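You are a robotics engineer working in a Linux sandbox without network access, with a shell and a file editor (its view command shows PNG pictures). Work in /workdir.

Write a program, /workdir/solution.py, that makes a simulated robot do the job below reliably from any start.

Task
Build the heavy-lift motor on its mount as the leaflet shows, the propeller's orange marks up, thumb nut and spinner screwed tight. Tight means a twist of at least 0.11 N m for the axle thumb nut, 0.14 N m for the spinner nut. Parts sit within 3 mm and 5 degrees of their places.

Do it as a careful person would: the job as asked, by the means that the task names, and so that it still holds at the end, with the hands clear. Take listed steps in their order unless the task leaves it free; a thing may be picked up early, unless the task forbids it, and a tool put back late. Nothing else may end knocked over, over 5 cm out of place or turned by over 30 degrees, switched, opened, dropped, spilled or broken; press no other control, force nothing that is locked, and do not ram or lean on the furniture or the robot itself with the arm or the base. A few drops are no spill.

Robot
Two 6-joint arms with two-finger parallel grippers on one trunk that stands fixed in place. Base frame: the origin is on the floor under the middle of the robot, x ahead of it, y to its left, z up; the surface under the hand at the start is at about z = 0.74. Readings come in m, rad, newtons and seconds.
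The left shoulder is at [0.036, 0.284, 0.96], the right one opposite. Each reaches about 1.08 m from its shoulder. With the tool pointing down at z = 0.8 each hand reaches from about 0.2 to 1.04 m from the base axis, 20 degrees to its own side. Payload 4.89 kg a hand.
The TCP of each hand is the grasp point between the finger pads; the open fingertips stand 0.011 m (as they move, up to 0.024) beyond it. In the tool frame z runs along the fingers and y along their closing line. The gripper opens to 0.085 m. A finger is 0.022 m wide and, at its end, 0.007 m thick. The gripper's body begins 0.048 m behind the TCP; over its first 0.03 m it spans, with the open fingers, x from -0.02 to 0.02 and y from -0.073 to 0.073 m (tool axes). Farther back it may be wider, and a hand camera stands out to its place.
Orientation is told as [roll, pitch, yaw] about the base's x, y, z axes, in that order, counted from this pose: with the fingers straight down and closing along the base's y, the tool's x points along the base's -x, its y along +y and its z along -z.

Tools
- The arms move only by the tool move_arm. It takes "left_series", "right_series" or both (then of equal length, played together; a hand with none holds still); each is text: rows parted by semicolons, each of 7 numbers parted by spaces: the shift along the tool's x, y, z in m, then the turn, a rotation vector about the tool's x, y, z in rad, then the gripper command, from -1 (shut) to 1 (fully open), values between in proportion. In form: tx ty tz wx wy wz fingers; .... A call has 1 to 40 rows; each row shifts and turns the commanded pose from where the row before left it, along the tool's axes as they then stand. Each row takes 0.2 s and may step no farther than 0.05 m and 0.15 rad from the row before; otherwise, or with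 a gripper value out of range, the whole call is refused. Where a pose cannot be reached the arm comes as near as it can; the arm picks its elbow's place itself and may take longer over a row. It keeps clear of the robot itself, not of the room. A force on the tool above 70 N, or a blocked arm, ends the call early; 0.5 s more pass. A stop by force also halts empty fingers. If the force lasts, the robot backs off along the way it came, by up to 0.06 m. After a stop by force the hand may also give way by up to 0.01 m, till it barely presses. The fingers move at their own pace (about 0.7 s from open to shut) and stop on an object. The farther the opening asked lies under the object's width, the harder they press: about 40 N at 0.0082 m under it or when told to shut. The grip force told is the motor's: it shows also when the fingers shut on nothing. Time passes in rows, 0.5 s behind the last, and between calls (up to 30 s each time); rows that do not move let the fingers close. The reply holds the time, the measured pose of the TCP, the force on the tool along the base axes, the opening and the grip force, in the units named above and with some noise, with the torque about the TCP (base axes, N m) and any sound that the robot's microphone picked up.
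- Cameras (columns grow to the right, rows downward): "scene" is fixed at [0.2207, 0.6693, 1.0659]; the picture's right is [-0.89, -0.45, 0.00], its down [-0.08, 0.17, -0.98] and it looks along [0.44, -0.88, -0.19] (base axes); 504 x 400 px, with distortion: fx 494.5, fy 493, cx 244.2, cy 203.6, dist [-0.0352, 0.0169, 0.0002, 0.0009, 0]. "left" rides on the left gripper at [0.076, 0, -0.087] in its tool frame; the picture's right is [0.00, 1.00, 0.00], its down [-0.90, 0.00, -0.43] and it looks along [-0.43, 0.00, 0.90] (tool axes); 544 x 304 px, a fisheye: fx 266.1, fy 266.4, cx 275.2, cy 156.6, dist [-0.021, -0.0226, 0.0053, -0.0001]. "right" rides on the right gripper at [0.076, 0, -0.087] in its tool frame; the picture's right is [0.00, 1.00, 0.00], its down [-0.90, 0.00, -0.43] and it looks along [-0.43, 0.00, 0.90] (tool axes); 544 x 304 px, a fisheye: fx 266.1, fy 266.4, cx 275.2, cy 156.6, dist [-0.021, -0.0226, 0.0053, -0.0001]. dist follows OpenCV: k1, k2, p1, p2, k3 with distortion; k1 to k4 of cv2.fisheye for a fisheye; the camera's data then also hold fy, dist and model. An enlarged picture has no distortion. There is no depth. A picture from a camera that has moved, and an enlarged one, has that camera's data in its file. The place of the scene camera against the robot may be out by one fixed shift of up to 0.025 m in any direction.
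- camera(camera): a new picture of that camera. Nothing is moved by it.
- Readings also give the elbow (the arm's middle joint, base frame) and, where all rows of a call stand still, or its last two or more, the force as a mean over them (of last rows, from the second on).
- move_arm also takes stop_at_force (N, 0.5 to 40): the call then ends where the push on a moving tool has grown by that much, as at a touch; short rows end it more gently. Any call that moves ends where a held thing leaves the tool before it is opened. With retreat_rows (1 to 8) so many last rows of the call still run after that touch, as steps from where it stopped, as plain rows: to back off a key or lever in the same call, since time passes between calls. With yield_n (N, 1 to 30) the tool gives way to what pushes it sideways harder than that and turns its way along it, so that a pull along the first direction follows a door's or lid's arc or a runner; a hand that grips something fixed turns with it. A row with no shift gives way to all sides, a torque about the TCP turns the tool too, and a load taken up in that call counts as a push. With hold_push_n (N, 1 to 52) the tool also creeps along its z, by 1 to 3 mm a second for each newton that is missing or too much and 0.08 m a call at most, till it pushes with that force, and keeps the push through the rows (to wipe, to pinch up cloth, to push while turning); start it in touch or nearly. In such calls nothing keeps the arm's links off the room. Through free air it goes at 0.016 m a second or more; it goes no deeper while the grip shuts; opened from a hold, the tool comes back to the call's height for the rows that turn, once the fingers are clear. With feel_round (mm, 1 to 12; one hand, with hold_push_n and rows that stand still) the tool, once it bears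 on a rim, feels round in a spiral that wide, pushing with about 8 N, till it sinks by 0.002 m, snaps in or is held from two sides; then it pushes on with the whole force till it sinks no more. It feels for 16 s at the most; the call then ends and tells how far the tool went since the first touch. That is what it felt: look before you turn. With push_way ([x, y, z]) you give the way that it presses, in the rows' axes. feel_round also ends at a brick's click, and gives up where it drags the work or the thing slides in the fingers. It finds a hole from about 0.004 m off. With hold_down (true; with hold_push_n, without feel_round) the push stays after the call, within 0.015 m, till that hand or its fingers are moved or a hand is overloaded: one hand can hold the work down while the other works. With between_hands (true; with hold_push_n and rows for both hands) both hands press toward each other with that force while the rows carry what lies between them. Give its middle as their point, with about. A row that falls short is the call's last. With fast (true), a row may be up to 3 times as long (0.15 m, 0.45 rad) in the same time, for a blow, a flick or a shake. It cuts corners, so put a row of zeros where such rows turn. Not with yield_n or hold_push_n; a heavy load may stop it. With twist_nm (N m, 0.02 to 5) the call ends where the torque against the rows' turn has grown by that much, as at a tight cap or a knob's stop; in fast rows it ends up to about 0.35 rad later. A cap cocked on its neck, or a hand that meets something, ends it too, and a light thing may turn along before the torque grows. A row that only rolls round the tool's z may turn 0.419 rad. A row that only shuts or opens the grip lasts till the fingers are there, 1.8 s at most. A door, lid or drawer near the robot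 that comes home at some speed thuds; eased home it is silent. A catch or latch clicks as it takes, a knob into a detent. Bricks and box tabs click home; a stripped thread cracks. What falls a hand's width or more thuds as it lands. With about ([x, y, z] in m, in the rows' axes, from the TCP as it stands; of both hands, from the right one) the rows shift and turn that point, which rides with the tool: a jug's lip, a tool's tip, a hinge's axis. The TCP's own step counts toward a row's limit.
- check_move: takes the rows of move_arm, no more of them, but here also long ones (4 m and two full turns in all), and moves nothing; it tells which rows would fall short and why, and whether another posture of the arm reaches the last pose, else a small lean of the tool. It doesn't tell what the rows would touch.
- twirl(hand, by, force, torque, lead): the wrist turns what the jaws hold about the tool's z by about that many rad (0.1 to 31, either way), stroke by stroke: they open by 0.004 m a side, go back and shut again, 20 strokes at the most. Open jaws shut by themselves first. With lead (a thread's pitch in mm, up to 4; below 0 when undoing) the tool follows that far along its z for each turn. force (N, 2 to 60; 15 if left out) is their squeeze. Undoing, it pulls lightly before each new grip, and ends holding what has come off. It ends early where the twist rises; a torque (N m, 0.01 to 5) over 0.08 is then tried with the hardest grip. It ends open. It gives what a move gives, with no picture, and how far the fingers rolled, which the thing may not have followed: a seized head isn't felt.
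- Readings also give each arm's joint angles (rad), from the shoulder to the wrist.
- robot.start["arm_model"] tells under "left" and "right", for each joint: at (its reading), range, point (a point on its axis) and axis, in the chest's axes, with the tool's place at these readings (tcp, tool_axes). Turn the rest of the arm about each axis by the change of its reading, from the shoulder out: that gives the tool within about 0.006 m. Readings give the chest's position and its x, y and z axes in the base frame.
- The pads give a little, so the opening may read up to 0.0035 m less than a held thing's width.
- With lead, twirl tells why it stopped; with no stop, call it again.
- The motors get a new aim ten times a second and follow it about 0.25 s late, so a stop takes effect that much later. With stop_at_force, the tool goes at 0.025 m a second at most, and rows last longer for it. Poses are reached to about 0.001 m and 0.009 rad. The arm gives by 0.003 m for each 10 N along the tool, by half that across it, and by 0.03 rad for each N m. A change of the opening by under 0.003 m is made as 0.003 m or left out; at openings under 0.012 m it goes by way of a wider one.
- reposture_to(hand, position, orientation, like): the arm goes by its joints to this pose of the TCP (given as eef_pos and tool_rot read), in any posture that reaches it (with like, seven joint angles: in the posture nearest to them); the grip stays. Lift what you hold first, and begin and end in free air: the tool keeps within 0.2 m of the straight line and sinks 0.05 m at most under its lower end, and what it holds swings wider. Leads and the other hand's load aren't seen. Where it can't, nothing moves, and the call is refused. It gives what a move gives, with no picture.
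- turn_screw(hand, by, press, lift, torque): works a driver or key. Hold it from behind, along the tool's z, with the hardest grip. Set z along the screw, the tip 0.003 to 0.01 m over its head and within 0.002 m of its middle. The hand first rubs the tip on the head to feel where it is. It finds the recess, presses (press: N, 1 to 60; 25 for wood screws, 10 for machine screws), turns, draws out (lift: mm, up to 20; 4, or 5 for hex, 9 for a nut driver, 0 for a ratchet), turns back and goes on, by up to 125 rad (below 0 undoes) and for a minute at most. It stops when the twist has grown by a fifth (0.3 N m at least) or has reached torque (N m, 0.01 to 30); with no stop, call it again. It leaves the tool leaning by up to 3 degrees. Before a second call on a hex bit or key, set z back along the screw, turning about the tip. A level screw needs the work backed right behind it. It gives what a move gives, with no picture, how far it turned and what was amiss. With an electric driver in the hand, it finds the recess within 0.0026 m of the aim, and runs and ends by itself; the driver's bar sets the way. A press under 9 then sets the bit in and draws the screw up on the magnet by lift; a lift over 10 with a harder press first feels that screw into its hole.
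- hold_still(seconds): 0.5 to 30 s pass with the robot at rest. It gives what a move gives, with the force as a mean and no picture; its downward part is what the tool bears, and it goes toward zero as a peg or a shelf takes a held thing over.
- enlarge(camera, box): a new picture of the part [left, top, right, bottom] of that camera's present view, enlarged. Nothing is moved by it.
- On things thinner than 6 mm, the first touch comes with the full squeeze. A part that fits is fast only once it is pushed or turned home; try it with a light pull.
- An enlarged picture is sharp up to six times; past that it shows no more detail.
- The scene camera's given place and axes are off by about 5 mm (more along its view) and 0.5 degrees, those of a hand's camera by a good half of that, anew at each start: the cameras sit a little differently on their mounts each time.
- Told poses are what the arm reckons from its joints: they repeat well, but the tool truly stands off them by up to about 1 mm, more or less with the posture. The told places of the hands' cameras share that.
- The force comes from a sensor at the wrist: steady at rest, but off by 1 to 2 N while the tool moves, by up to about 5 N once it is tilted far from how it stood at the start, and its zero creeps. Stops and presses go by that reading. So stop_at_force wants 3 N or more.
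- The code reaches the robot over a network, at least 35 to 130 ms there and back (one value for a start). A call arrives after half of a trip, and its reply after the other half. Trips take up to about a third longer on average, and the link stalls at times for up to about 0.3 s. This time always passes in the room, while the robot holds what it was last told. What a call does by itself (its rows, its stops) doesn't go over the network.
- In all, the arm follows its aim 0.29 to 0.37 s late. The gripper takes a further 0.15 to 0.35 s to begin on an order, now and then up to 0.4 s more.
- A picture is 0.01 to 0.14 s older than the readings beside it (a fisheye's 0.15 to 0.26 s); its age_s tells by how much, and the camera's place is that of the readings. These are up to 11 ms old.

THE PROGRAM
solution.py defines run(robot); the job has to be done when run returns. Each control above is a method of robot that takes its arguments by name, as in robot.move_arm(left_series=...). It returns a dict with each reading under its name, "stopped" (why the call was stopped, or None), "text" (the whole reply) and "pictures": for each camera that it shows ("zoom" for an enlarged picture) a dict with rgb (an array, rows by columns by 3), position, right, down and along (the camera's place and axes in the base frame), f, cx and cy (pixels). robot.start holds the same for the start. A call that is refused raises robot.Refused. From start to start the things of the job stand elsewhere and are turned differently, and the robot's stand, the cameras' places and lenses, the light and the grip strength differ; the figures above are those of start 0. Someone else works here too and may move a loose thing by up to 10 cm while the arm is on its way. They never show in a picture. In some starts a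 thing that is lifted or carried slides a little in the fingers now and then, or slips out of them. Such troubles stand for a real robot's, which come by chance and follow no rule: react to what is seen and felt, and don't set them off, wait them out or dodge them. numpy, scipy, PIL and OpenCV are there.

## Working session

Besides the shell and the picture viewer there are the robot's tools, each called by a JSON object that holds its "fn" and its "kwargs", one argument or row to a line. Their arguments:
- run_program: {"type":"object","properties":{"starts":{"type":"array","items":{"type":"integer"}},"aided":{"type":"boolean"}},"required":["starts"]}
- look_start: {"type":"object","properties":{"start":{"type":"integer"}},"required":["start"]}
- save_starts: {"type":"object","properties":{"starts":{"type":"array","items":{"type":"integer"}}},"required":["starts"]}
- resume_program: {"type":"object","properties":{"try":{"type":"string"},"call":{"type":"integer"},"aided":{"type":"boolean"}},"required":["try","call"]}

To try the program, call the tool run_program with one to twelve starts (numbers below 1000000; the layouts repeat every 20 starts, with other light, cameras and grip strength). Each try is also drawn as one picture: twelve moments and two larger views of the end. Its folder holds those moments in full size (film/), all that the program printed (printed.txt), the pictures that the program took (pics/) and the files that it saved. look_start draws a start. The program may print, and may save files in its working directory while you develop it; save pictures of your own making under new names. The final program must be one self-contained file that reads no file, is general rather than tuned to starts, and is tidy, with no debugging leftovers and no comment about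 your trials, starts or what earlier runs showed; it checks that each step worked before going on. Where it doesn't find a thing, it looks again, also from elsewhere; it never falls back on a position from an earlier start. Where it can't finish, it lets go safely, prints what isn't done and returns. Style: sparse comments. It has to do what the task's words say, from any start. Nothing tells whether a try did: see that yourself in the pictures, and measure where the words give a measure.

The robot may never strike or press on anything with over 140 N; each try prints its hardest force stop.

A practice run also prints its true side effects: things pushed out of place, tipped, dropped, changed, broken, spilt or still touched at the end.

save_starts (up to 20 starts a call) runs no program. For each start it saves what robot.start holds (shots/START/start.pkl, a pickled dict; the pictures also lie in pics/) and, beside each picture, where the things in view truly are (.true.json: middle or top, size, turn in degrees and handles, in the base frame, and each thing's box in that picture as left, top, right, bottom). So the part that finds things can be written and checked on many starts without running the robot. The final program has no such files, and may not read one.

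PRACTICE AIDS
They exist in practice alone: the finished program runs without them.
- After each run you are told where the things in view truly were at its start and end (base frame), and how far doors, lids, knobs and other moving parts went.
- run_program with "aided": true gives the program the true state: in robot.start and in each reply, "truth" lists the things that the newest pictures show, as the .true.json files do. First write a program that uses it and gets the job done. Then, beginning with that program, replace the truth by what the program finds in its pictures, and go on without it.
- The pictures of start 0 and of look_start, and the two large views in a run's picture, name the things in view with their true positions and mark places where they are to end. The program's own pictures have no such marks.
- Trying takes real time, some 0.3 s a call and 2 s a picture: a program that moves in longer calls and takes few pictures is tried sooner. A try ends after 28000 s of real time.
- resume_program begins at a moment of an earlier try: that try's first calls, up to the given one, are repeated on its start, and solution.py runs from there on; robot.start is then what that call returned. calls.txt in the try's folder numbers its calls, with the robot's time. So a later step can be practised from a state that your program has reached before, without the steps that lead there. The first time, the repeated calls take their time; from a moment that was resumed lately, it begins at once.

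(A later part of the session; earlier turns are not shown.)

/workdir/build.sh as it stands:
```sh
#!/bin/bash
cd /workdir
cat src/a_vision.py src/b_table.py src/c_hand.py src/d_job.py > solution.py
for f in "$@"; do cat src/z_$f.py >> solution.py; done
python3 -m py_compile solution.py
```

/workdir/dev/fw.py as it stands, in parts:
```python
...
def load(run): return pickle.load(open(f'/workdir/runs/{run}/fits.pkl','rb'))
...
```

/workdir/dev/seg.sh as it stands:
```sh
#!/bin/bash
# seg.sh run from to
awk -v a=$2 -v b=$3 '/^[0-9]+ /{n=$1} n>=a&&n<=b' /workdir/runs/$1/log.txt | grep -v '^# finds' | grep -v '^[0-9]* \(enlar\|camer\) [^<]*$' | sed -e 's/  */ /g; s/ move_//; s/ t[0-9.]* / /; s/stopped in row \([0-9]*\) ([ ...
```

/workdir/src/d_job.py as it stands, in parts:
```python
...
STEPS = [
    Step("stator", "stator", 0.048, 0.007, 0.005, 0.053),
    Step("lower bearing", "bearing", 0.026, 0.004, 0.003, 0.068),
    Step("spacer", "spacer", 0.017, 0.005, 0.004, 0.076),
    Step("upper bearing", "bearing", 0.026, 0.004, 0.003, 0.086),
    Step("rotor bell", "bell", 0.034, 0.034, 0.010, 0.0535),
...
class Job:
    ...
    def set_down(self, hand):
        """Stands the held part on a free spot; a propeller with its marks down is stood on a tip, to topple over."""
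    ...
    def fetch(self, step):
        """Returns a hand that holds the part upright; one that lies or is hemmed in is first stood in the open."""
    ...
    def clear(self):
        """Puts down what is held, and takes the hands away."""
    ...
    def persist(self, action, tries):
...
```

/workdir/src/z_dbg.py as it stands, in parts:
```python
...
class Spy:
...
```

```bash
cd /workdir && python3 dev/fw.py 022_start62:214 022_start62:772 022_start62:785 022_start62:791
```

```text
(no output)
```

View /workdir/dev/out.png

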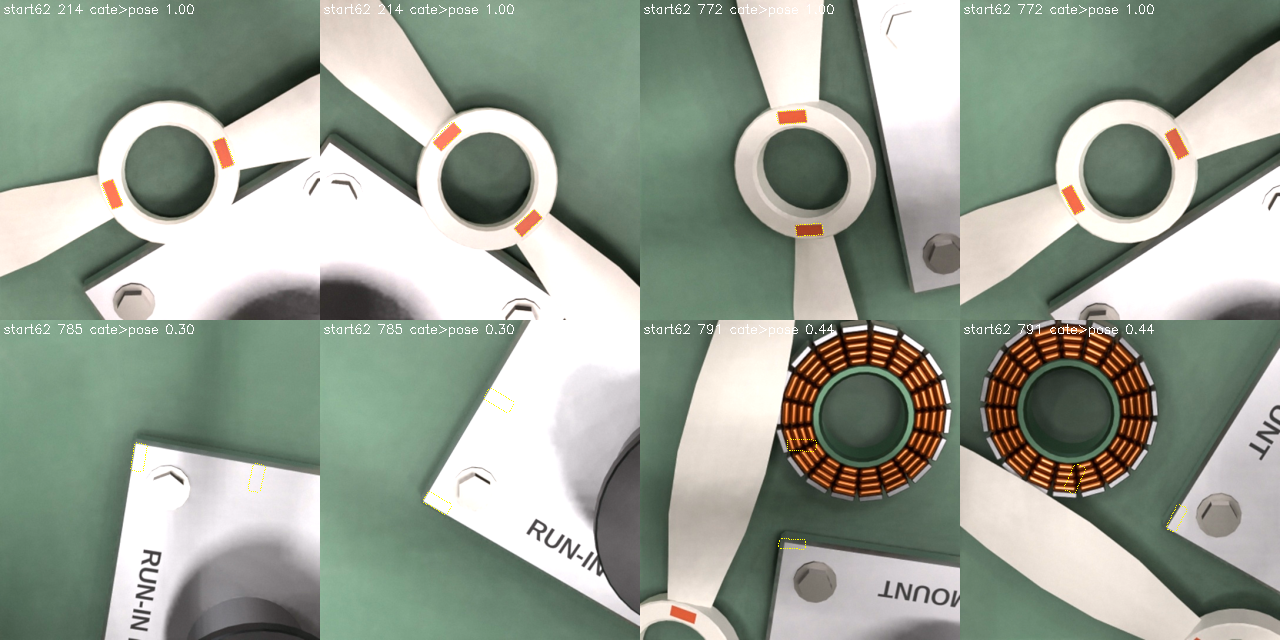

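```bash
cd /workdir && dev/seg.sh 022_start65 50 700 230 | grep "INJECT\|^# grip\|set_down\|DROP\|TROUBLE" | cut -c1-170
```

```text
# grip rotor bell 0.0 (True, ([ 0., 0., -0.]), (0.0), True_, (1.4))
# INJECT rotor bell share 0.00 [ 0.5372 -0.2142 0.8963]
# grip rotor bell 1.95 (True, ([ 0. , -0.25, 0.74]), (1.1), False, (23.4))
79 r set_down>straighten [0.503,-0.2506,0.8401] [0.004,0.002,0.74] F[0.2,0.0,-1.2] gap 0.0332 18.7
80 r fetch>set_down [0.4401,-0.2797,0.8138] [0.002,1.099,-1.599] F[-1.7,-4.2,0.7] gap 0.0332 19.3
81 r fetch>set_down [0.4407,-0.2804,0.7886] [0.0,1.101,-1.6] F[-1.6,-3.6,2.4] gap 0.0332 19.2 STOP r15 touch
82 r fetch>set_down [0.4407,-0.2803,0.7896] [0.0,1.1,-1.601] F[-1.3,-3.9,0.8] gap 0.0332 19.4
83 r set_down>release [0.4407,-0.2803,0.7896] [0.0,1.1,-1.601] F[-1.3,-4.0,1.5] gap 0.0476 0.0
84 r set_down>straighten [0.439,-0.3428,0.821] [0.002,0.0,-1.6] F[0.1,0.0,-0.1] gap 0.0476 0.0
# grip rotor bell 0.0 (True, ([0., 0., 0.]), (0.0), True_, (1.4))
# INJECT rotor bell share 0.52 [ 0.538 -0.1903 0.9198]
# grip rotor bell 1.95 (True, ([ 0. , 0. , -1.73]), (1.1), False, (40.7))
117 r fetch>set_down [0.7154,-0.205,0.8041] [-0.002,0.002,-1.732] F[0.2,0.0,-0.9] gap 0.0336 21.6
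118 r fetch>set_down [0.48,-0.3595,0.8202] [0.005,1.098,-1.599] F[-1.4,-3.9,0.5] gap 0.0336 22.1
119 r fetch>set_down [0.4804,-0.36,0.796] [0.005,1.096,-1.599] F[-1.4,-3.5,2.8] gap 0.0336 22.0 STOP r15 touch
120 r fetch>set_down [0.4805,-0.3598,0.7966] [0.005,1.096,-1.599] F[-1.5,-4.2,0.7] gap 0.0336 22.4
121 r set_down>release [0.4806,-0.3598,0.7966] [0.005,1.096,-1.599] F[-1.7,-3.8,1.7] gap 0.048 0.1
122 r set_down>straighten [0.4787,-0.4225,0.8285] [0.0,-0.002,-1.601] F[-0.3,0.3,0.0] gap 0.048 0.1
# grip rotor bell 0.0 (True, ([ 0., 0., -0.]), (0.0), True_, (1.4))
136 r clear>set_down [0.4808,-0.373,0.8085] [0.002,0.006,0.002] F[0.2,0.5,-0.8] gap 0.0336 22.1
137 r clear>set_down [0.4799,-0.3601,0.8127] [0.006,0.0,-2.005] F[0.2,0.1,-0.8] gap 0.0336 22.7
138 r clear>set_down [0.4802,-0.3601,0.787] [0.004,0.002,-2.004] F[0.5,0.2,1.2] gap 0.0336 22.7 STOP r15 touch
139 r clear>set_down [0.4803,-0.36,0.7881] [0.005,0.0,-2.004] F[0.3,0.2,-0.6] gap 0.0336 22.6
140 r set_down>release [0.4803,-0.36,0.7881] [0.005,0.002,-2.004] F[0.5,0.1,0.4] gap 0.048 0.0
# grip propeller 0.0 (True, ([ 0. , 0. , -1.02]), (0.0), True_, (2.1))
# INJECT propeller share 0.28 [ 0.6594 -0.3056 0.8646]
# grip propeller 0.0 (True, ([ 0. , 0. , -1.33]), (0.0), True_, (2.4))
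# INJECT propeller share 0.64 [ 0.6464 -0.1579 0.9299]
# grip propeller 0.0 (True, ([ 0. , 0. , -0.54]), (0.0), False, (22.9))
197 r fetch>set_down [0.5496,-0.1763,0.8015] [0.005,0.003,-0.534] F[0.2,0.1,-0.4] gap 0.0392 18.1
198 r fetch>set_down [0.4398,0.0797,0.7885] [-0.004,0.005,0.801] F[0.3,0.5,-0.4] gap 0.0392 17.7
199 r fetch>set_down [0.4402,0.0798,0.764] [-0.004,0.005,0.801] F[0.7,0.0,0.3] gap 0.0392 17.7 STOP r15 touch
200 r fetch>set_down [0.4403,0.0799,0.765] [-0.004,0.005,0.801] F[0.3,0.0,-0.5] gap 0.0392 17.4
201 r set_down>release [0.4403,0.0799,0.7651] [-0.004,0.005,0.801] F[0.2,0.2,-0.2] gap 0.0536 0.1
# grip propeller None None
# grip propeller 0.0 (True, ([0. , 0. , 0.62]), (0.0), True_, (1.9))
# INJECT propeller share 0.34 [0.5086 0.0284 0.9111]
# grip propeller 0.0 (True, ([0. , 0. , 1.25]), (0.0), True_, (2.3))
243 l clear>set_down [0.5096,0.0296,0.7983] [-0.005,0.004,1.248] F[0.9,0.6,-1.0] gap 0.04 22.1
244 l clear>set_down [0.4396,0.0805,0.7878] [0.0,0.005,-2.002] F[0.0,0.5,-1.1] gap 0.04 22.4
245 l clear>set_down [0.4403,0.0802,0.7628] [0.0,0.006,-2.0] F[-0.2,0.5,0.0] gap 0.04 22.2 STOP r15 touch
246 l clear>set_down [0.4401,0.0799,0.7636] [0.0,0.006,-2.0] F[-0.1,0.9,-0.7] gap 0.04 21.4
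247 l set_down>release [0.4401,0.08,0.7637] [0.0,0.007,-2.0] F[-0.1,0.6,-0.2] gap 0.054 0.0
# grip stator 0.0 (True, ([ 0., 0., -0.]), (0.0), True_, (1.4))
# grip stator 0.0 (True, ([0., 0., 0.]), (0.0), True_, (1.4))
# INJECT stator share 0.00 [ 0.4374 -0.1383 0.8809]
# grip stator 1.57 (True, ([ 0. , -0.5 , -0.39]), (1.07), False, (9.7))
300 r set_down>straighten [0.3966,-0.1292,0.8385] [0.0,-0.004,-0.382] F[0.1,0.1,-1.3] gap 0.048 22.2
301 r fetch>set_down [0.6396,-0.3604,0.7845] [-0.008,1.07,-0.81] F[1.3,-3.9,-1.0] gap 0.048 22.2
302 r fetch>set_down [0.6398,-0.3609,0.7597] [-0.002,1.07,-0.801] F[1.3,-4.0,0.5] gap 0.048 22.2 STOP r15 touch
303 r fetch>set_down [0.6398,-0.3607,0.7605] [-0.003,1.07,-0.803] F[1.9,-4.0,-1.2] gap 0.048 22.6
304 r set_down>release [0.6398,-0.3607,0.7605] [-0.003,1.07,-0.803] F[1.5,-4.1,0.0] gap 0.0624 0.2
305 r set_down>straighten [0.6829,-0.4055,0.7941] [0.001,0.0,-0.803] F[0.3,0.5,0.2] gap 0.0624 0.0
# grip stator 0.0 (True, ([ 0., 0., -0.]), (0.0), True_, (1.4))
# INJECT stator share 0.00 [ 0.6317 -0.3521 0.8843]
# grip stator 0.0 (True, ([ 0., 0., -0.]), (0.0), True_, (1.4))
339 r clear>set_down [0.6256,-0.3449,0.7851] [-0.002,0.0,0.0] F[0.0,0.3,-1.6] gap 0.0476 18.8
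340 r clear>set_down [0.6797,-0.3602,0.788] [-0.001,0.002,-1.6] F[-0.1,0.2,-1.7] gap 0.0476 18.1
341 r clear>set_down [0.6803,-0.3601,0.7626] [-0.002,0.002,-1.599] F[0.0,0.0,2.5] gap 0.0476 18.8
342 r set_down>release [0.6805,-0.3601,0.7615] [-0.002,0.002,-1.599] F[0.1,0.2,0.3] gap 0.062 0.1
# grip lower bearing 0.0 (True, ([ 0., 0., -0.]), (0.0), True_, (1.4))
# INJECT lower bearing share 0.16 [ 0.7195 -0.1947 0.8855]
# grip lower bearing 0.0 (True, ([0., 0., 0.]), (0.0), True_, (1.4))
# INJECT lower bearing share 0.00 [ 0.7159 -0.2058 0.8958]
# grip lower bearing 0.0 (True, ([ 0., 0., -0.]), (0.0), True_, (3.0))
406 r clear>set_down [0.7011,-0.2118,0.8395] [0.002,-0.002,0.002] F[0.3,-0.1,-0.2] gap 0.026 21.9
407 r clear>set_down [0.641,0.16,0.7895] [0.0,0.0,1.998] F[0.4,0.5,0.0] gap 0.026 22.1
408 r clear>set_down [0.6398,0.1591,0.7645] [-0.002,0.0,1.998] F[0.8,0.8,2.5] gap 0.026 22.0
409 r set_down>release [0.6399,0.1591,0.7632] [-0.002,0.0,1.998] F[0.6,0.1,-0.1] gap 0.04 0.0
# grip thumb nut 0.0 (True, ([ 0., 0., -0.]), (0.0), True_, (1.6))
# INJECT thumb nut share 0.24 [0.6457 0.0213 0.9121]
# grip thumb nut 1.38 (True, ([ 0. , -0.25, -1.07]), (1.1), False, (38.6))
444 l set_down>straighten [0.6121,0.0385,0.8372] [0.002,0.005,-1.072] F[-0.7,-0.5,-0.7] gap 0.0228 21.8
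445 l fetch>set_down [0.6803,0.2798,0.7933] [-0.005,1.1,1.194] F[-1.0,-1.2,-2.5] gap 0.0228 22.6
446 l fetch>set_down [0.6802,0.2796,0.7693] [-0.005,1.1,1.194] F[-0.4,-0.5,-1.0] gap 0.0228 22.8 STOP r15 touch
447 l fetch>set_down [0.6802,0.2797,0.77] [-0.005,1.1,1.194] F[-0.1,-1.3,-2.4] gap 0.0228 22.2
448 l set_down>release [0.6802,0.2797,0.7701] [-0.005,1.1,1.194] F[-0.3,-1.0,-1.7] gap 0.0372 0.1
449 l set_down>straighten [0.7036,0.3375,0.8016] [-0.005,0.003,1.19] F[-0.2,-0.2,-0.4] gap 0.0372 0.0
# grip thumb nut 0.23 (True, ([ 0. , 0. , -0.89]), (0.23), False_, (8.1))
460 l fetch>set_down [0.6751,0.2635,0.8023] [-0.003,0.003,-0.887] F[-0.5,-0.3,-0.5] gap 0.0224 22.0
461 l fetch>set_down [0.68,0.2796,0.8046] [0.004,0.228,-2.0] F[0.1,0.1,-1.1] gap 0.0224 22.2
462 l fetch>set_down [0.6806,0.2804,0.78] [0.004,0.228,-2.0] F[0.2,0.3,1.3] gap 0.0224 22.4 STOP r15 touch
463 l fetch>set_down [0.6806,0.2805,0.7807] [0.004,0.228,-2.0] F[0.7,0.2,0.3] gap 0.0224 22.3
464 l set_down>release [0.6807,0.2805,0.7808] [0.004,0.228,-2.0] F[0.5,0.1,1.0] gap 0.036 0.0
465 l set_down>straighten [0.6739,0.2659,0.8502] [0.002,0.0,-2.002] F[-0.4,0.2,-0.6] gap 0.036 0.1
# grip thumb nut 0.0 (True, ([ 0., 0., -0.]), (0.0), True_, (1.4))
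478 l clear>set_down [0.6851,0.2894,0.8012] [0.004,-0.003,-0.002] F[-0.8,-0.6,-0.8] gap 0.0228 24.8
479 l clear>set_down [0.6809,0.2799,0.8047] [0.0,-0.002,-2.002] F[-0.2,-0.8,-0.8] gap 0.0228 24.6
480 l clear>set_down [0.68,0.2805,0.7796] [0.002,-0.001,-2.001] F[-0.2,0.3,1.8] gap 0.0228 25.3
481 l set_down>release [0.6796,0.2808,0.7781] [0.002,-0.001,-2.001] F[-0.5,0.4,-0.2] gap 0.0372 0.0
# grip spinner 0.0 (True, ([0., 0., 0.]), (0.0), True_, (1.4))
# INJECT spinner share 0.00 [ 0.7732 -0.1321 0.8711]
# grip spinner 1.54 (True, ([ 0. , -0.25, -2.31]), (1.1), False, (14.8))
516 r set_down>straighten [0.7636,-0.2057,0.838] [0.002,-0.002,-2.313] F[0.2,0.1,-0.7] gap 0.0348 20.5
517 r fetch>set_down [0.5603,-0.2405,0.7861] [-0.004,1.098,-1.203] F[0.1,-4.7,0.1] gap 0.0348 21.0
518 r fetch>set_down [0.5605,-0.2401,0.7626] [-0.006,1.098,-1.203] F[0.4,-4.2,1.5] gap 0.0348 20.4 STOP r15 touch
519 r fetch>set_down [0.5602,-0.2401,0.7634] [-0.006,1.098,-1.203] F[0.0,-4.3,0.6] gap 0.0348 21.2
520 r set_down>release [0.5602,-0.2401,0.7635] [-0.006,1.098,-1.203] F[0.0,-4.7,0.9] gap 0.0488 0.0
521 r set_down>straighten [0.5834,-0.2979,0.7954] [-0.002,0.003,-1.197] F[0.3,0.3,-0.4] gap 0.0488 0.1
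# grip spinner 0.0 (True, ([ 0., 0., -0.]), (0.0), True_, (1.4))
535 r clear>set_down [0.5555,-0.2233,0.7909] [-0.004,0.0,0.0] F[0.1,0.1,-0.6] gap 0.0348 21.9
536 r clear>set_down [0.5595,-0.2799,0.7942] [-0.004,0.003,-1.997] F[0.3,0.5,-0.7] gap 0.0348 21.0
537 r clear>set_down [0.5598,-0.2802,0.769] [-0.002,0.004,-1.995] F[0.7,0.2,0.3] gap 0.0348 21.4 STOP r15 touch
538 r clear>set_down [0.5601,-0.2799,0.7701] [-0.003,0.004,-1.995] F[0.4,-0.3,-0.4] gap 0.0348 21.5
539 r set_down>release [0.5601,-0.2799,0.7701] [-0.003,0.004,-1.995] F[0.4,-0.1,0.2] gap 0.0492 0.0
# grip spacer 0.0 (True, ([0., 0., 0.]), (0.0), True_, (1.4))
# INJECT spacer share 0.52 [0.6798 0.0108 0.9108]
# grip spacer 1.56 (True, ([ 0. , -0.5 , 2.32]), (1.06), False, (23.7))
574 r set_down>straighten [0.7261,-0.038,0.8295] [0.003,0.0,2.318] F[0.0,-0.3,0.2] gap 0.0164 19.7
575 r fetch>set_down [0.7194,0.04,0.786] [-0.004,1.059,1.993] F[-0.9,3.1,3.9] gap 0.0164 19.6
576 r fetch>set_down [0.7195,0.0403,0.7611] [-0.004,1.061,1.993] F[-2.1,2.1,8.0] gap 0.0164 19.8
577 r set_down>release [0.7195,0.0403,0.7612] [-0.004,1.059,1.993] F[-1.3,2.8,3.9] gap 0.0308 0.1
578 r set_down>straighten [0.6938,0.0962,0.7933] [0.002,-0.002,1.995] F[-0.2,-0.1,-0.4] gap 0.0308 0.0
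# grip spacer 0.0 (True, ([ 0., 0., -0.]), (0.0), True_, (1.4))
593 l clear>set_down [0.7287,0.0221,0.7948] [0.003,-0.002,0.0] F[0.0,0.3,-0.3] gap 0.0168 22.1
594 l clear>set_down [0.5601,0.32,0.7901] [-0.003,0.004,-0.796] F[0.1,-0.9,0.1] gap 0.0168 22.1
595 l clear>set_down [0.5602,0.3204,0.765] [-0.003,0.004,-0.796] F[-0.3,-0.2,0.3] gap 0.0168 21.9 STOP r15 touch
596 l clear>set_down [0.5601,0.3203,0.7661] [-0.003,0.004,-0.796] F[-0.2,-0.6,0.3] gap 0.0168 22.0
597 l set_down>release [0.5601,0.3203,0.7661] [-0.003,0.004,-0.796] F[-0.5,-0.5,0.1] gap 0.0308 0.1
```

```bash
cd /workdir && for s in 62 63 66 67 75; do echo == $s; cat runs/022_start$s/printed.txt; grep -c thud runs/022_start$s/log.txt; grep "heard" runs/022_start$s/log.txt | grep -v _let_fall | cut -c1-200; done; head -5 runs/022_start65/calls.txt; tail -3 runs/022_start65/calls.txt
```

```text
== 62
The motor is built.
9
== 63
FAILED propeller DeadEnd('the propeller was not found')
The motor is built.
8
== 66
The motor is built.
8
== 67
FAILED lower bearing tool; the commanded pose is now the measured one')
FAILED thumb nut tool; the commanded pose is now the measured one')
The motor is built.
2
== 75
FAILED thumb nut DeadEnd('the thumb nut was not found')
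FAILED spacer tool; the commanded pose is now the measured one')
The motor is built.
5
1 1.4 s move_arm
2 3.0 s move_arm
3 4.8 s move_arm
4 5.0 s camera
5 7.5 s move_arm
598 1271.1 s move_arm
599 1272.1 s move_arm
600 1277.5 s move_arm
```

```bash
cd /workdir && printf 'def run(robot):\n    robot.hold_still(seconds=1)\n' > solution.py && sed -n '60,66p;82,86p' runs/022_start65/calls.txt
```

```text
60 120.2 s move_arm
61 122.2 s move_arm
62 123.7 s move_arm
63 125.9 s move_arm
64 127.3 s move_arm
65 129.1 s move_arm
66 130.9 s move_arm
82 175.7 s move_arm
83 177.6 s move_arm
84 181.0 s move_arm
85 182.1 s move_arm
86 185.9 s move_arm
```

{"fn": "resume_program", "kwargs": {
  "try": "runs/022_start65",
  "call": 65
}}

```text
start 65: the program ran to its end; ended at 131 s after 1 calls; force stops 0; side effects: none; picture: runs/023_start65/film.png
truly, at the start (base frame, m): wound stator middle [0.516, -0.083, 0.747], turned -122.0 degrees; ball bearing middle [0.611, 0.001, 0.744], turned 38.0 degrees; bearing spacer middle [0.738, 0.109, 0.745], turned -87.0 degrees; ball bearing middle [0.732, -0.219, 0.744], turned -145.0 degrees; rotor bell middle [0.537, -0.216, 0.769], turned 57.0 degrees; two-blade propeller middle [0.673, -0.397, 0.744], turned 122.0 degrees; axle thumb nut middle [0.651, 0.053, 0.753], turned 30.0 degrees; spinner nut middle [0.773, -0.133, 0.758], turned -150.0 degrees
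truly, at the end (base frame, m): wound stator middle [0.516, -0.083, 0.747], turned -122.0 degrees; ball bearing middle [0.611, 0.001, 0.744], turned 38.0 degrees; bearing spacer middle [0.738, 0.109, 0.745], turned -87.0 degrees; ball bearing middle [0.732, -0.219, 0.744], turned -145.0 degrees; rotor bell middle [0.522, -0.235, 0.762], turned -169.0 degrees; two-blade propeller middle [0.673, -0.397, 0.744], turned 122.0 degrees; axle thumb nut middle [0.651, 0.053, 0.753], turned 30.0 degrees; spinner nut middle [0.773, -0.133, 0.758], turned -150.0 degrees; leaflet middle [0.925, -0.078, 0.873], turned -92.0 degrees
```

{"fn": "resume_program", "kwargs": {
  "try": "runs/022_start65",
  "call": 85
}}

```text
start 65: the program ran to its end; ended at 184 s after 1 calls; force stops 0; side effects: none; picture: runs/024_start65/film.png
truly, at the start (base frame, m): wound stator middle [0.516, -0.083, 0.747], turned -122.0 degrees; ball bearing middle [0.611, 0.001, 0.744], turned 38.0 degrees; bearing spacer middle [0.738, 0.109, 0.745], turned -87.0 degrees; ball bearing middle [0.732, -0.219, 0.744], turned -145.0 degrees; rotor bell middle [0.537, -0.216, 0.769], turned 57.0 degrees; two-blade propeller middle [0.673, -0.397, 0.744], turned 122.0 degrees; axle thumb nut middle [0.651, 0.053, 0.753], turned 30.0 degrees; spinner nut middle [0.773, -0.133, 0.758], turned -150.0 degrees
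truly, at the end (base frame, m): wound stator middle [0.516, -0.083, 0.747], turned -122.0 degrees; ball bearing middle [0.611, 0.001, 0.744], turned 38.0 degrees; bearing spacer middle [0.738, 0.109, 0.745], turned -87.0 degrees; ball bearing middle [0.732, -0.219, 0.744], turned -145.0 degrees; rotor bell middle [0.445, -0.311, 0.769], turned -64.0 degrees; two-blade propeller middle [0.673, -0.397, 0.744], turned 122.0 degrees; axle thumb nut middle [0.651, 0.053, 0.753], turned 30.0 degrees; spinner nut middle [0.773, -0.133, 0.758], turned -150.0 degrees
```

{"fn": "resume_program", "kwargs": {
  "try": "runs/022_start65",
  "call": 103
}}

```text
start 65: the program ran to its end; ended at 220 s after 1 calls; force stops 0; side effects: none; picture: runs/025_start65/film.png
truly, at the start (base frame, m): wound stator middle [0.516, -0.083, 0.747], turned -122.0 degrees; ball bearing middle [0.611, 0.001, 0.744], turned 38.0 degrees; bearing spacer middle [0.738, 0.109, 0.745], turned -87.0 degrees; ball bearing middle [0.732, -0.219, 0.744], turned -145.0 degrees; rotor bell middle [0.537, -0.216, 0.769], turned 57.0 degrees; two-blade propeller middle [0.673, -0.397, 0.744], turned 122.0 degrees; axle thumb nut middle [0.651, 0.053, 0.753], turned 30.0 degrees; spinner nut middle [0.773, -0.133, 0.758], turned -150.0 degrees
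truly, at the end (base frame, m): wound stator middle [0.516, -0.083, 0.747], turned -122.0 degrees; ball bearing middle [0.611, 0.001, 0.744], turned 38.0 degrees; bearing spacer middle [0.738, 0.109, 0.745], turned -87.0 degrees; ball bearing middle [0.738, -0.219, 0.744], turned -150.0 degrees; rotor bell middle [0.714, -0.218, 0.762], turned -173.0 degrees; two-blade propeller middle [0.673, -0.397, 0.744], turned 122.0 degrees; axle thumb nut middle [0.651, 0.053, 0.753], turned 30.0 degrees; spinner nut middle [0.773, -0.133, 0.758], turned -150.0 degrees; leaflet middle [0.925, -0.078, 0.873], turned -92.0 degrees
```

{"fn": "resume_program", "kwargs": {
  "try": "runs/022_start65",
  "call": 142
}}

```text
start 65: the program ran to its end; ended at 312 s after 1 calls; force stops 0; side effects: none; picture: runs/026_start65/film.png
truly, at the start (base frame, m): wound stator middle [0.516, -0.083, 0.747], turned -122.0 degrees; ball bearing middle [0.611, 0.001, 0.744], turned 38.0 degrees; bearing spacer middle [0.738, 0.109, 0.745], turned -87.0 degrees; ball bearing middle [0.732, -0.219, 0.744], turned -145.0 degrees; rotor bell middle [0.537, -0.216, 0.769], turned 57.0 degrees; two-blade propeller middle [0.673, -0.397, 0.744], turned 122.0 degrees; axle thumb nut middle [0.651, 0.053, 0.753], turned 30.0 degrees; spinner nut middle [0.773, -0.133, 0.758], turned -150.0 degrees
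truly, at the end (base frame, m): wound stator middle [0.516, -0.083, 0.747], turned -122.0 degrees; ball bearing middle [0.611, 0.001, 0.744], turned 38.0 degrees; bearing spacer middle [0.738, 0.109, 0.745], turned -87.0 degrees; ball bearing middle [0.739, -0.219, 0.744], turned -150.0 degrees; rotor bell middle [0.481, -0.36, 0.769], turned 29.0 degrees; two-blade propeller middle [0.673, -0.397, 0.744], turned 122.0 degrees; axle thumb nut middle [0.651, 0.053, 0.753], turned 30.0 degrees; spinner nut middle [0.773, -0.133, 0.758], turned -150.0 degrees
```

{"fn": "resume_program", "kwargs": {
  "try": "runs/022_start65",
  "call": 600
}}

```text
start 65: the program ran to its end; ended at 1279 s after 1 calls; force stops 0; side effects: lm rotor was dropped, not set down; lm nut was dropped, not set down; lm stator was dropped, not set down; picture: runs/027_start65/film.png
truly, at the start (base frame, m): wound stator middle [0.516, -0.083, 0.747], turned -122.0 degrees; ball bearing middle [0.611, 0.001, 0.744], turned 38.0 degrees; bearing spacer middle [0.738, 0.109, 0.745], turned -87.0 degrees; ball bearing middle [0.732, -0.219, 0.744], turned -145.0 degrees; rotor bell middle [0.537, -0.216, 0.769], turned 57.0 degrees; two-blade propeller middle [0.673, -0.397, 0.744], turned 122.0 degrees; axle thumb nut middle [0.651, 0.053, 0.753], turned 30.0 degrees; spinner nut middle [0.773, -0.133, 0.758], turned -150.0 degrees
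truly, at the end (base frame, m):
```

View /workdir/runs/027_start65/film.png

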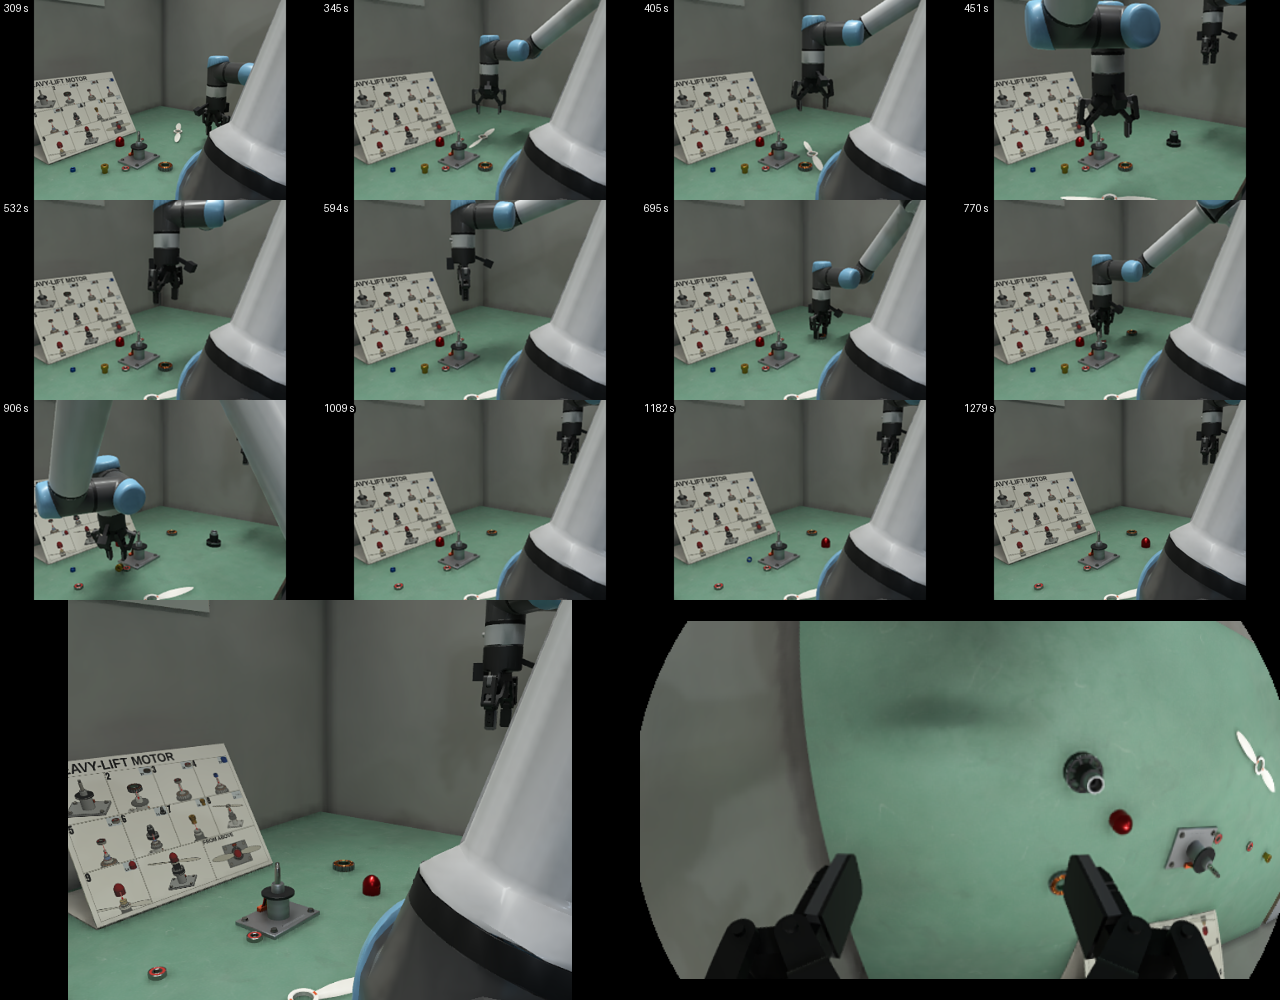

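```bash
cd /workdir && dev/seg.sh 022_start65 140 600 400 | grep -o "^[0-9]* .*<\(bell\|stator\|nut\)[^>]*>" | sed 's/plan>look//' | cut -c1-330
```

```text
145 camer r  <bell [0.481,-0.36,0.769] z[0.74,0.797] y29.0 tilt 0>
258 enlar r grasp>zoom <stator [0.438,-0.14,0.747] z[0.74,0.754] y-122.0 tilt 0>
272 enlar r grasp>zoom <stator [0.438,-0.139,0.747] z[0.74,0.754] y-123.0 tilt 0>
280 camer r  <stator [0.435,-0.146,0.764] z[0.74,0.788] y-112.0 tilt 90>
307 camer r  <stator [0.631,-0.353,0.747] z[0.74,0.754] y-137.0 tilt 180>
325 camer r  <stator [0.625,-0.345,0.747] z[0.74,0.754] y-143.0 tilt 180>
338 enlar r grasp>zoom <stator [0.625,-0.346,0.747] z[0.74,0.754] y-143.0 tilt 180>
```

{"fn": "resume_program", "kwargs": {
  "try": "runs/022_start65",
  "call": 250
}}

```text
start 65: the program ran to its end; ended at 529 s after 1 calls; force stops 0; side effects: none; picture: runs/028_start65/film.png
truly, at the start (base frame, m): wound stator middle [0.516, -0.083, 0.747], turned -122.0 degrees; ball bearing middle [0.611, 0.001, 0.744], turned 38.0 degrees; bearing spacer middle [0.738, 0.109, 0.745], turned -87.0 degrees; ball bearing middle [0.732, -0.219, 0.744], turned -145.0 degrees; rotor bell middle [0.537, -0.216, 0.769], turned 57.0 degrees; two-blade propeller middle [0.673, -0.397, 0.744], turned 122.0 degrees; axle thumb nut middle [0.651, 0.053, 0.753], turned 30.0 degrees; spinner nut middle [0.773, -0.133, 0.758], turned -150.0 degrees
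truly, at the end (base frame, m): wound stator middle [0.516, -0.083, 0.747], turned -122.0 degrees; ball bearing middle [0.611, 0.001, 0.744], turned 38.0 degrees; bearing spacer middle [0.738, 0.109, 0.745], turned -87.0 degrees; ball bearing middle [0.739, -0.219, 0.744], turned -150.0 degrees; rotor bell middle [0.481, -0.36, 0.769], turned 29.0 degrees; two-blade propeller middle [0.441, 0.082, 0.744], turned 66.0 degrees; axle thumb nut middle [0.651, 0.053, 0.753], turned 30.0 degrees; spinner nut middle [0.773, -0.133, 0.758], turned -150.0 degrees
```

{"fn": "resume_program", "kwargs": {
  "try": "runs/022_start65",
  "call": 412
}}

```text
start 65: the program ran to its end; ended at 847 s after 1 calls; force stops 0; side effects: lm rotor was dropped, not set down; lm stator was dropped, not set down; picture: runs/029_start65/film.png
truly, at the start (base frame, m): wound stator middle [0.516, -0.083, 0.747], turned -122.0 degrees; ball bearing middle [0.611, 0.001, 0.744], turned 38.0 degrees; bearing spacer middle [0.738, 0.109, 0.745], turned -87.0 degrees; ball bearing middle [0.732, -0.219, 0.744], turned -145.0 degrees; rotor bell middle [0.537, -0.216, 0.769], turned 57.0 degrees; two-blade propeller middle [0.673, -0.397, 0.744], turned 122.0 degrees; axle thumb nut middle [0.651, 0.053, 0.753], turned 30.0 degrees; spinner nut middle [0.773, -0.133, 0.758], turned -150.0 degrees
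truly, at the end (base frame, m):
```

{"fn": "resume_program", "kwargs": {
  "try": "runs/022_start65",
  "call": 541
}}

```text
start 65: the program ran to its end; ended at 1137 s after 1 calls; force stops 0; side effects: lm rotor was dropped, not set down; lm nut was dropped, not set down; lm stator was dropped, not set down; picture: runs/030_start65/film.png
truly, at the start (base frame, m): wound stator middle [0.516, -0.083, 0.747], turned -122.0 degrees; ball bearing middle [0.611, 0.001, 0.744], turned 38.0 degrees; bearing spacer middle [0.738, 0.109, 0.745], turned -87.0 degrees; ball bearing middle [0.732, -0.219, 0.744], turned -145.0 degrees; rotor bell middle [0.537, -0.216, 0.769], turned 57.0 degrees; two-blade propeller middle [0.673, -0.397, 0.744], turned 122.0 degrees; axle thumb nut middle [0.651, 0.053, 0.753], turned 30.0 degrees; spinner nut middle [0.773, -0.133, 0.758], turned -150.0 degrees
truly, at the end (base frame, m):
```

```bash
cd /workdir && grep -n "<" runs/022_start65/log.txt | tail -5 | cut -c1-250; python3 - <<'E'
import sys,pickle; sys.path.insert(0,'dev')
P=pickle.load(open('runs/022_start65/plans.pkl','rb'))
print([(p['n'],len(p['truth'] or [])) for p in P])
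E
dev/seg.sh 022_start65 336 366 200
```

```text
345:272 enlar r grasp>zoom <stator [0.438,-0.139,0.747] z[0.74,0.754] y-123.0 tilt 0>
355:280 camer r plan>look <stator [0.435,-0.146,0.764] z[0.74,0.788] y-112.0 tilt 90>
390:307 camer r plan>look <stator [0.631,-0.353,0.747] z[0.74,0.754] y-137.0 tilt 180>
414:325 camer r plan>look <stator [0.625,-0.345,0.747] z[0.74,0.754] y-143.0 tilt 180>
432:338 enlar r grasp>zoom <stator [0.625,-0.346,0.747] z[0.74,0.754] y-143.0 tilt 180>
[(4, 8), (6, 8), (8, 8), (10, 8), (12, 9), (14, 9), (46, 9), (49, 9), (67, 9), (70, 9), (87, 8), (105, 9), (108, 9), (125, 8), (145, 9), (164, 9), (167, 9), (185, 9), (188, 9), (204, 9), (211, 8), (229, 9), (232, 9), (252, 9), (260, 9), (262, 8), (280, 8), (283, 9), (285, 9), (287, 9), (289, 9), (291, 8), (307, 9), (325, 9), (328, 9), (347, 9), (366, 9), (369, 9), (391, 9), (394, 9), (414, 9), (432, 9), (435, 9), (451, 9), (467, 9), (486, 9), (504, 9), (507, 9), (524, 9), (544, 9), (562, 9), (565, 9), (582, 9)]
336 r fetch>grasp [0.6259,-0.3449,0.7628] [-0.002,-0.002,0.0] F[0.3,0.6,-0.1] gap 0.0592 0.1
337 r grasp>set_gap [0.6259,-0.345,0.7628] [-0.002,-0.002,0.0] F[0.0,0.5,0.0] gap 0.0476 18.5
338 enlar r grasp>zoom <stator [0.625,-0.346,0.747] z[0.74,0.754] y-143.0 tilt 180>
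# fit stator grasp moved [ 0.4 -0.2 0. ] at [ 0.6261 -0.3445 0.74 ] tilt 0.0 match 0.96
339 r clear>set_down [0.6256,-0.3449,0.7851] [-0.002,0.0,0.0] F[0.0,0.3,-1.6] gap 0.0476 18.8
340 r clear>set_down [0.6797,-0.3602,0.788] [-0.001,0.002,-1.6] F[-0.1,0.2,-1.7] gap 0.0476 18.1
341 r clear>set_down [0.6803,-0.3601,0.7626] [-0.002,0.002,-1.599] F[0.0,0.0,2.5] gap 0.0476 18.8
342 r set_down>release [0.6805,-0.3601,0.7615] [-0.002,0.002,-1.599] F[0.1,0.2,0.3] gap 0.062 0.1
343 r clear>release [0.6805,-0.36,0.7615] [-0.002,0.002,-1.599] F[0.3,0.1,0.2] gap 0.076 0.1
344 r clear>park [0.6801,-0.3598,0.7854] [-0.002,0.002,-1.599] F[0.1,-0.1,-0.6] gap 0.076 0.1
345 r clear>park [0.4198,-0.53,1.0601] [0.003,0.0,-0.002] F[0.4,0.6,-0.4] gap 0.0852 0.1
346 r fetch>look_over [0.7424,-0.2152,0.9706] [0.003,0.002,-0.002] F[0.3,0.1,-0.2] gap 0.0852 0.0
348 r locate>two_views [0.7393,-0.2189,0.9203] [-0.003,0.0,-0.599] F[0.3,0.3,-0.4] gap 0.0852 0.0
350 r locate>two_views [0.7378,-0.2187,0.9209] [-0.002,-0.001,0.597] F[0.4,0.2,-0.2] gap 0.0852 0.1
# pose bearing moved [0.8 1. ] at [ 0.7393 -0.2178 0.7398] tilt 1.5 match 1.00
# grip lower bearing 0.0 (True, ([ 0., 0., -0.]), (0.0), True_, (1.4))
352 r fetch>grasp [0.7393,-0.2177,0.7923] [0.002,0.002,0.003] F[0.1,0.2,0.0] gap 0.0368 0.0
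# fit bearing grasp moved [-0.6 -0.1 0. ] at [ 0.7386 -0.2179 0.74 ] tilt 0.0 match 1.00
354 r grasp>settle [0.7394,-0.2178,0.7924] [0.002,0.002,0.005] F[0.4,0.1,-0.1] gap 0.0368 0.1
355 r grasp>settle [0.7387,-0.2185,0.7926] [0.002,0.002,0.005] F[0.2,0.6,-0.2] gap 0.0368 0.1
356 r fetch>grasp [0.7381,-0.2176,0.7649] [0.002,0.002,0.005] F[0.2,0.3,-0.1] gap 0.0368 0.1
357 r grasp>set_gap [0.7381,-0.2175,0.765] [0.002,0.002,0.005] F[0.4,0.1,-0.1] gap 0.026 18.7
# fit bearing grasp moved [0.1 0.6 0. ] at [ 0.7387 -0.2173 0.74 ] tilt 0.0 match 1.00
359 r _juggle>_let_fall [0.7378,-0.2175,0.7866] [0.002,0.002,0.005] F[-0.1,0.1,-0.3] gap 0.026 19.1
360 r _juggle>_let_fall [0.7201,-0.1944,0.8856] [0.002,0.002,0.005] F[0.0,0.1,-0.5] gap 0.026 18.1
361 r _juggle>_let_fall [0.7196,-0.1941,0.8859] [-0.427,0.185,0.002] F[1.2,1.4,0.1] gap 0.026 18.8
362 r _juggle>_let_fall [0.7196,-0.1942,0.8858] [-0.427,0.185,0.002] F[1.5,1.3,0.4] gap 0.046 0.1 ++ heard: thud
363 r _juggle>_let_fall [0.7194,-0.1948,0.8859] [0.0,-0.003,0.004] F[0.4,0.1,-0.6] gap 0.046 0.0
# INJECT lower bearing share 0.16 [ 0.7195 -0.1947 0.8855]
364 r clear>release [0.7194,-0.1948,0.886] [0.0,-0.005,0.004] F[0.3,0.2,-0.4] gap 0.06 0.0
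365 r clear>look_over [0.7195,-0.1948,0.9698] [0.0,-0.005,0.004] F[0.3,0.4,-0.5] gap 0.0852 0.0
```

```bash
cd /workdir
cat > src/z_exp.py <<'E'


def _exp(self):
    self.persist(self.prepare, 3)
    step = STEPS[5]
    hand = self.fetch(step)
    hand.load.grip.pitch = 1.1
    self.set_down(hand)
    self.clear()
    self.fetch(step)


Job.do_all = _exp
_spy_init = Spy.__init__


def _spy(self, robot):
    _spy_init(self, robot)
    self.start = {**pickle.load(open("/workdir/shots/5/start.pkl", "rb")), **robot.start}


Spy.__init__ = _spy
E
./build.sh dbg exp
```

```text
(no output)
```

{"fn": "resume_program", "kwargs": {
  "try": "runs/022_start65",
  "call": 345
}}

```text
start 65: the program ran to its end; ended at 951 s after 103 calls; force stops 0; side effects: lm rotor was dropped, not set down; lm stator was dropped, not set down; picture: runs/031_start65/film.png
truly, at the start (base frame, m): wound stator middle [0.516, -0.083, 0.747], turned -122.0 degrees; ball bearing middle [0.611, 0.001, 0.744], turned 38.0 degrees; bearing spacer middle [0.738, 0.109, 0.745], turned -87.0 degrees; ball bearing middle [0.732, -0.219, 0.744], turned -145.0 degrees; rotor bell middle [0.537, -0.216, 0.769], turned 57.0 degrees; two-blade propeller middle [0.673, -0.397, 0.744], turned 122.0 degrees; axle thumb nut middle [0.651, 0.053, 0.753], turned 30.0 degrees; spinner nut middle [0.773, -0.133, 0.758], turned -150.0 degrees
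truly, at the end (base frame, m): 
The motor is built.
```

```bash
cd /workdir && dev/seg.sh 031_start65 50 110 200 | grep "^# grip\|^# pose\|set_down\|TROUBLE"
```

```text
# pose nut moved [-1.3 1. ] at [0.6506 0.0528 0.7414] tilt 0.2 match 0.86
# grip thumb nut 0.0 (True, ([0., 0., 0.]), (0.0), True_, (1.4))
60 l _exp>set_down [0.6502,0.0529,0.801] [0.0,0.0,-0.004] F[0.2,0.2,-0.8] gap 0.0232 25.9
61 l _exp>set_down [0.6401,0.2001,0.7918] [-0.003,1.098,1.197] F[-1.0,-1.2,-3.0] gap 0.0232 25.6
62 l _exp>set_down [0.6403,0.2001,0.7654] [-0.004,1.101,1.195] F[-0.9,-0.8,-1.2] gap 0.0232 25.4 STOP r15 touch
63 l _exp>set_down [0.6403,0.2001,0.7664] [-0.004,1.101,1.195] F[-0.5,-0.5,-2.6] gap 0.0232 25.7
64 l set_down>release [0.6403,0.2001,0.7664] [-0.004,1.101,1.195] F[-0.5,-0.9,-2.0] gap 0.0376 0.1
65 l set_down>straighten [0.6628,0.2582,0.7981] [-0.002,0.004,1.196] F[-0.3,0.1,0.2] gap 0.0376 0.1
# pose nut moved [1.9 0.1] at [0.626 0.1697 0.7475] tilt 80.3 match 0.83
# grip thumb nut 1.4 (True, ([ 0. , -0.5, -1.9]), (0.9), False, (10.8))
78 l set_down>straighten [0.6457,0.2284,0.8281] [-0.002,0.005,-1.901] F[-1.0,0.3,-1.3] gap 0.0224 19.7
79 l fetch>set_down [0.6403,0.1998,0.7975] [-0.004,0.9,1.196] F[-0.8,-1.3,-2.8] gap 0.0224 19.4
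80 l fetch>set_down [0.6402,0.1996,0.7714] [-0.004,0.9,1.196] F[-0.6,-0.8,-1.1] gap 0.0224 19.0 STOP r16 touch
81 l fetch>set_down [0.6404,0.1998,0.7722] [-0.004,0.9,1.196] F[-0.9,-0.6,-2.2] gap 0.0224 19.2
82 l set_down>release [0.6404,0.1998,0.7722] [-0.004,0.9,1.196] F[-0.8,-0.8,-1.8] gap 0.036 0.1
83 l set_down>straighten [0.6604,0.251,0.8154] [-0.001,0.0,1.195] F[-0.6,0.0,-0.5] gap 0.036 0.0
# pose nut moved [-1.2 0.8] at [0.6356 0.1873 0.7405] tilt 0.2 match 0.76
# grip thumb nut 0.0 (True, ([0., 0., 0.]), (0.0), True_, (1.4))
97 l clear>set_down [0.6354,0.1865,0.8023] [0.002,0.0,0.0] F[0.0,0.6,-1.1] gap 0.0232 22.6
98 l clear>set_down [0.6404,0.2004,0.8054] [0.0,-0.001,-2.002] F[-0.4,0.0,-0.4] gap 0.0232 22.2
99 l clear>set_down [0.6403,0.2003,0.7801] [0.002,-0.001,-2.002] F[-1.8,-0.3,3.1] gap 0.0232 22.0
100 l set_down>release [0.6403,0.2003,0.7801] [0.0,-0.001,-2.002] F[-0.5,-0.7,-0.2] gap 0.0376 0.1
```

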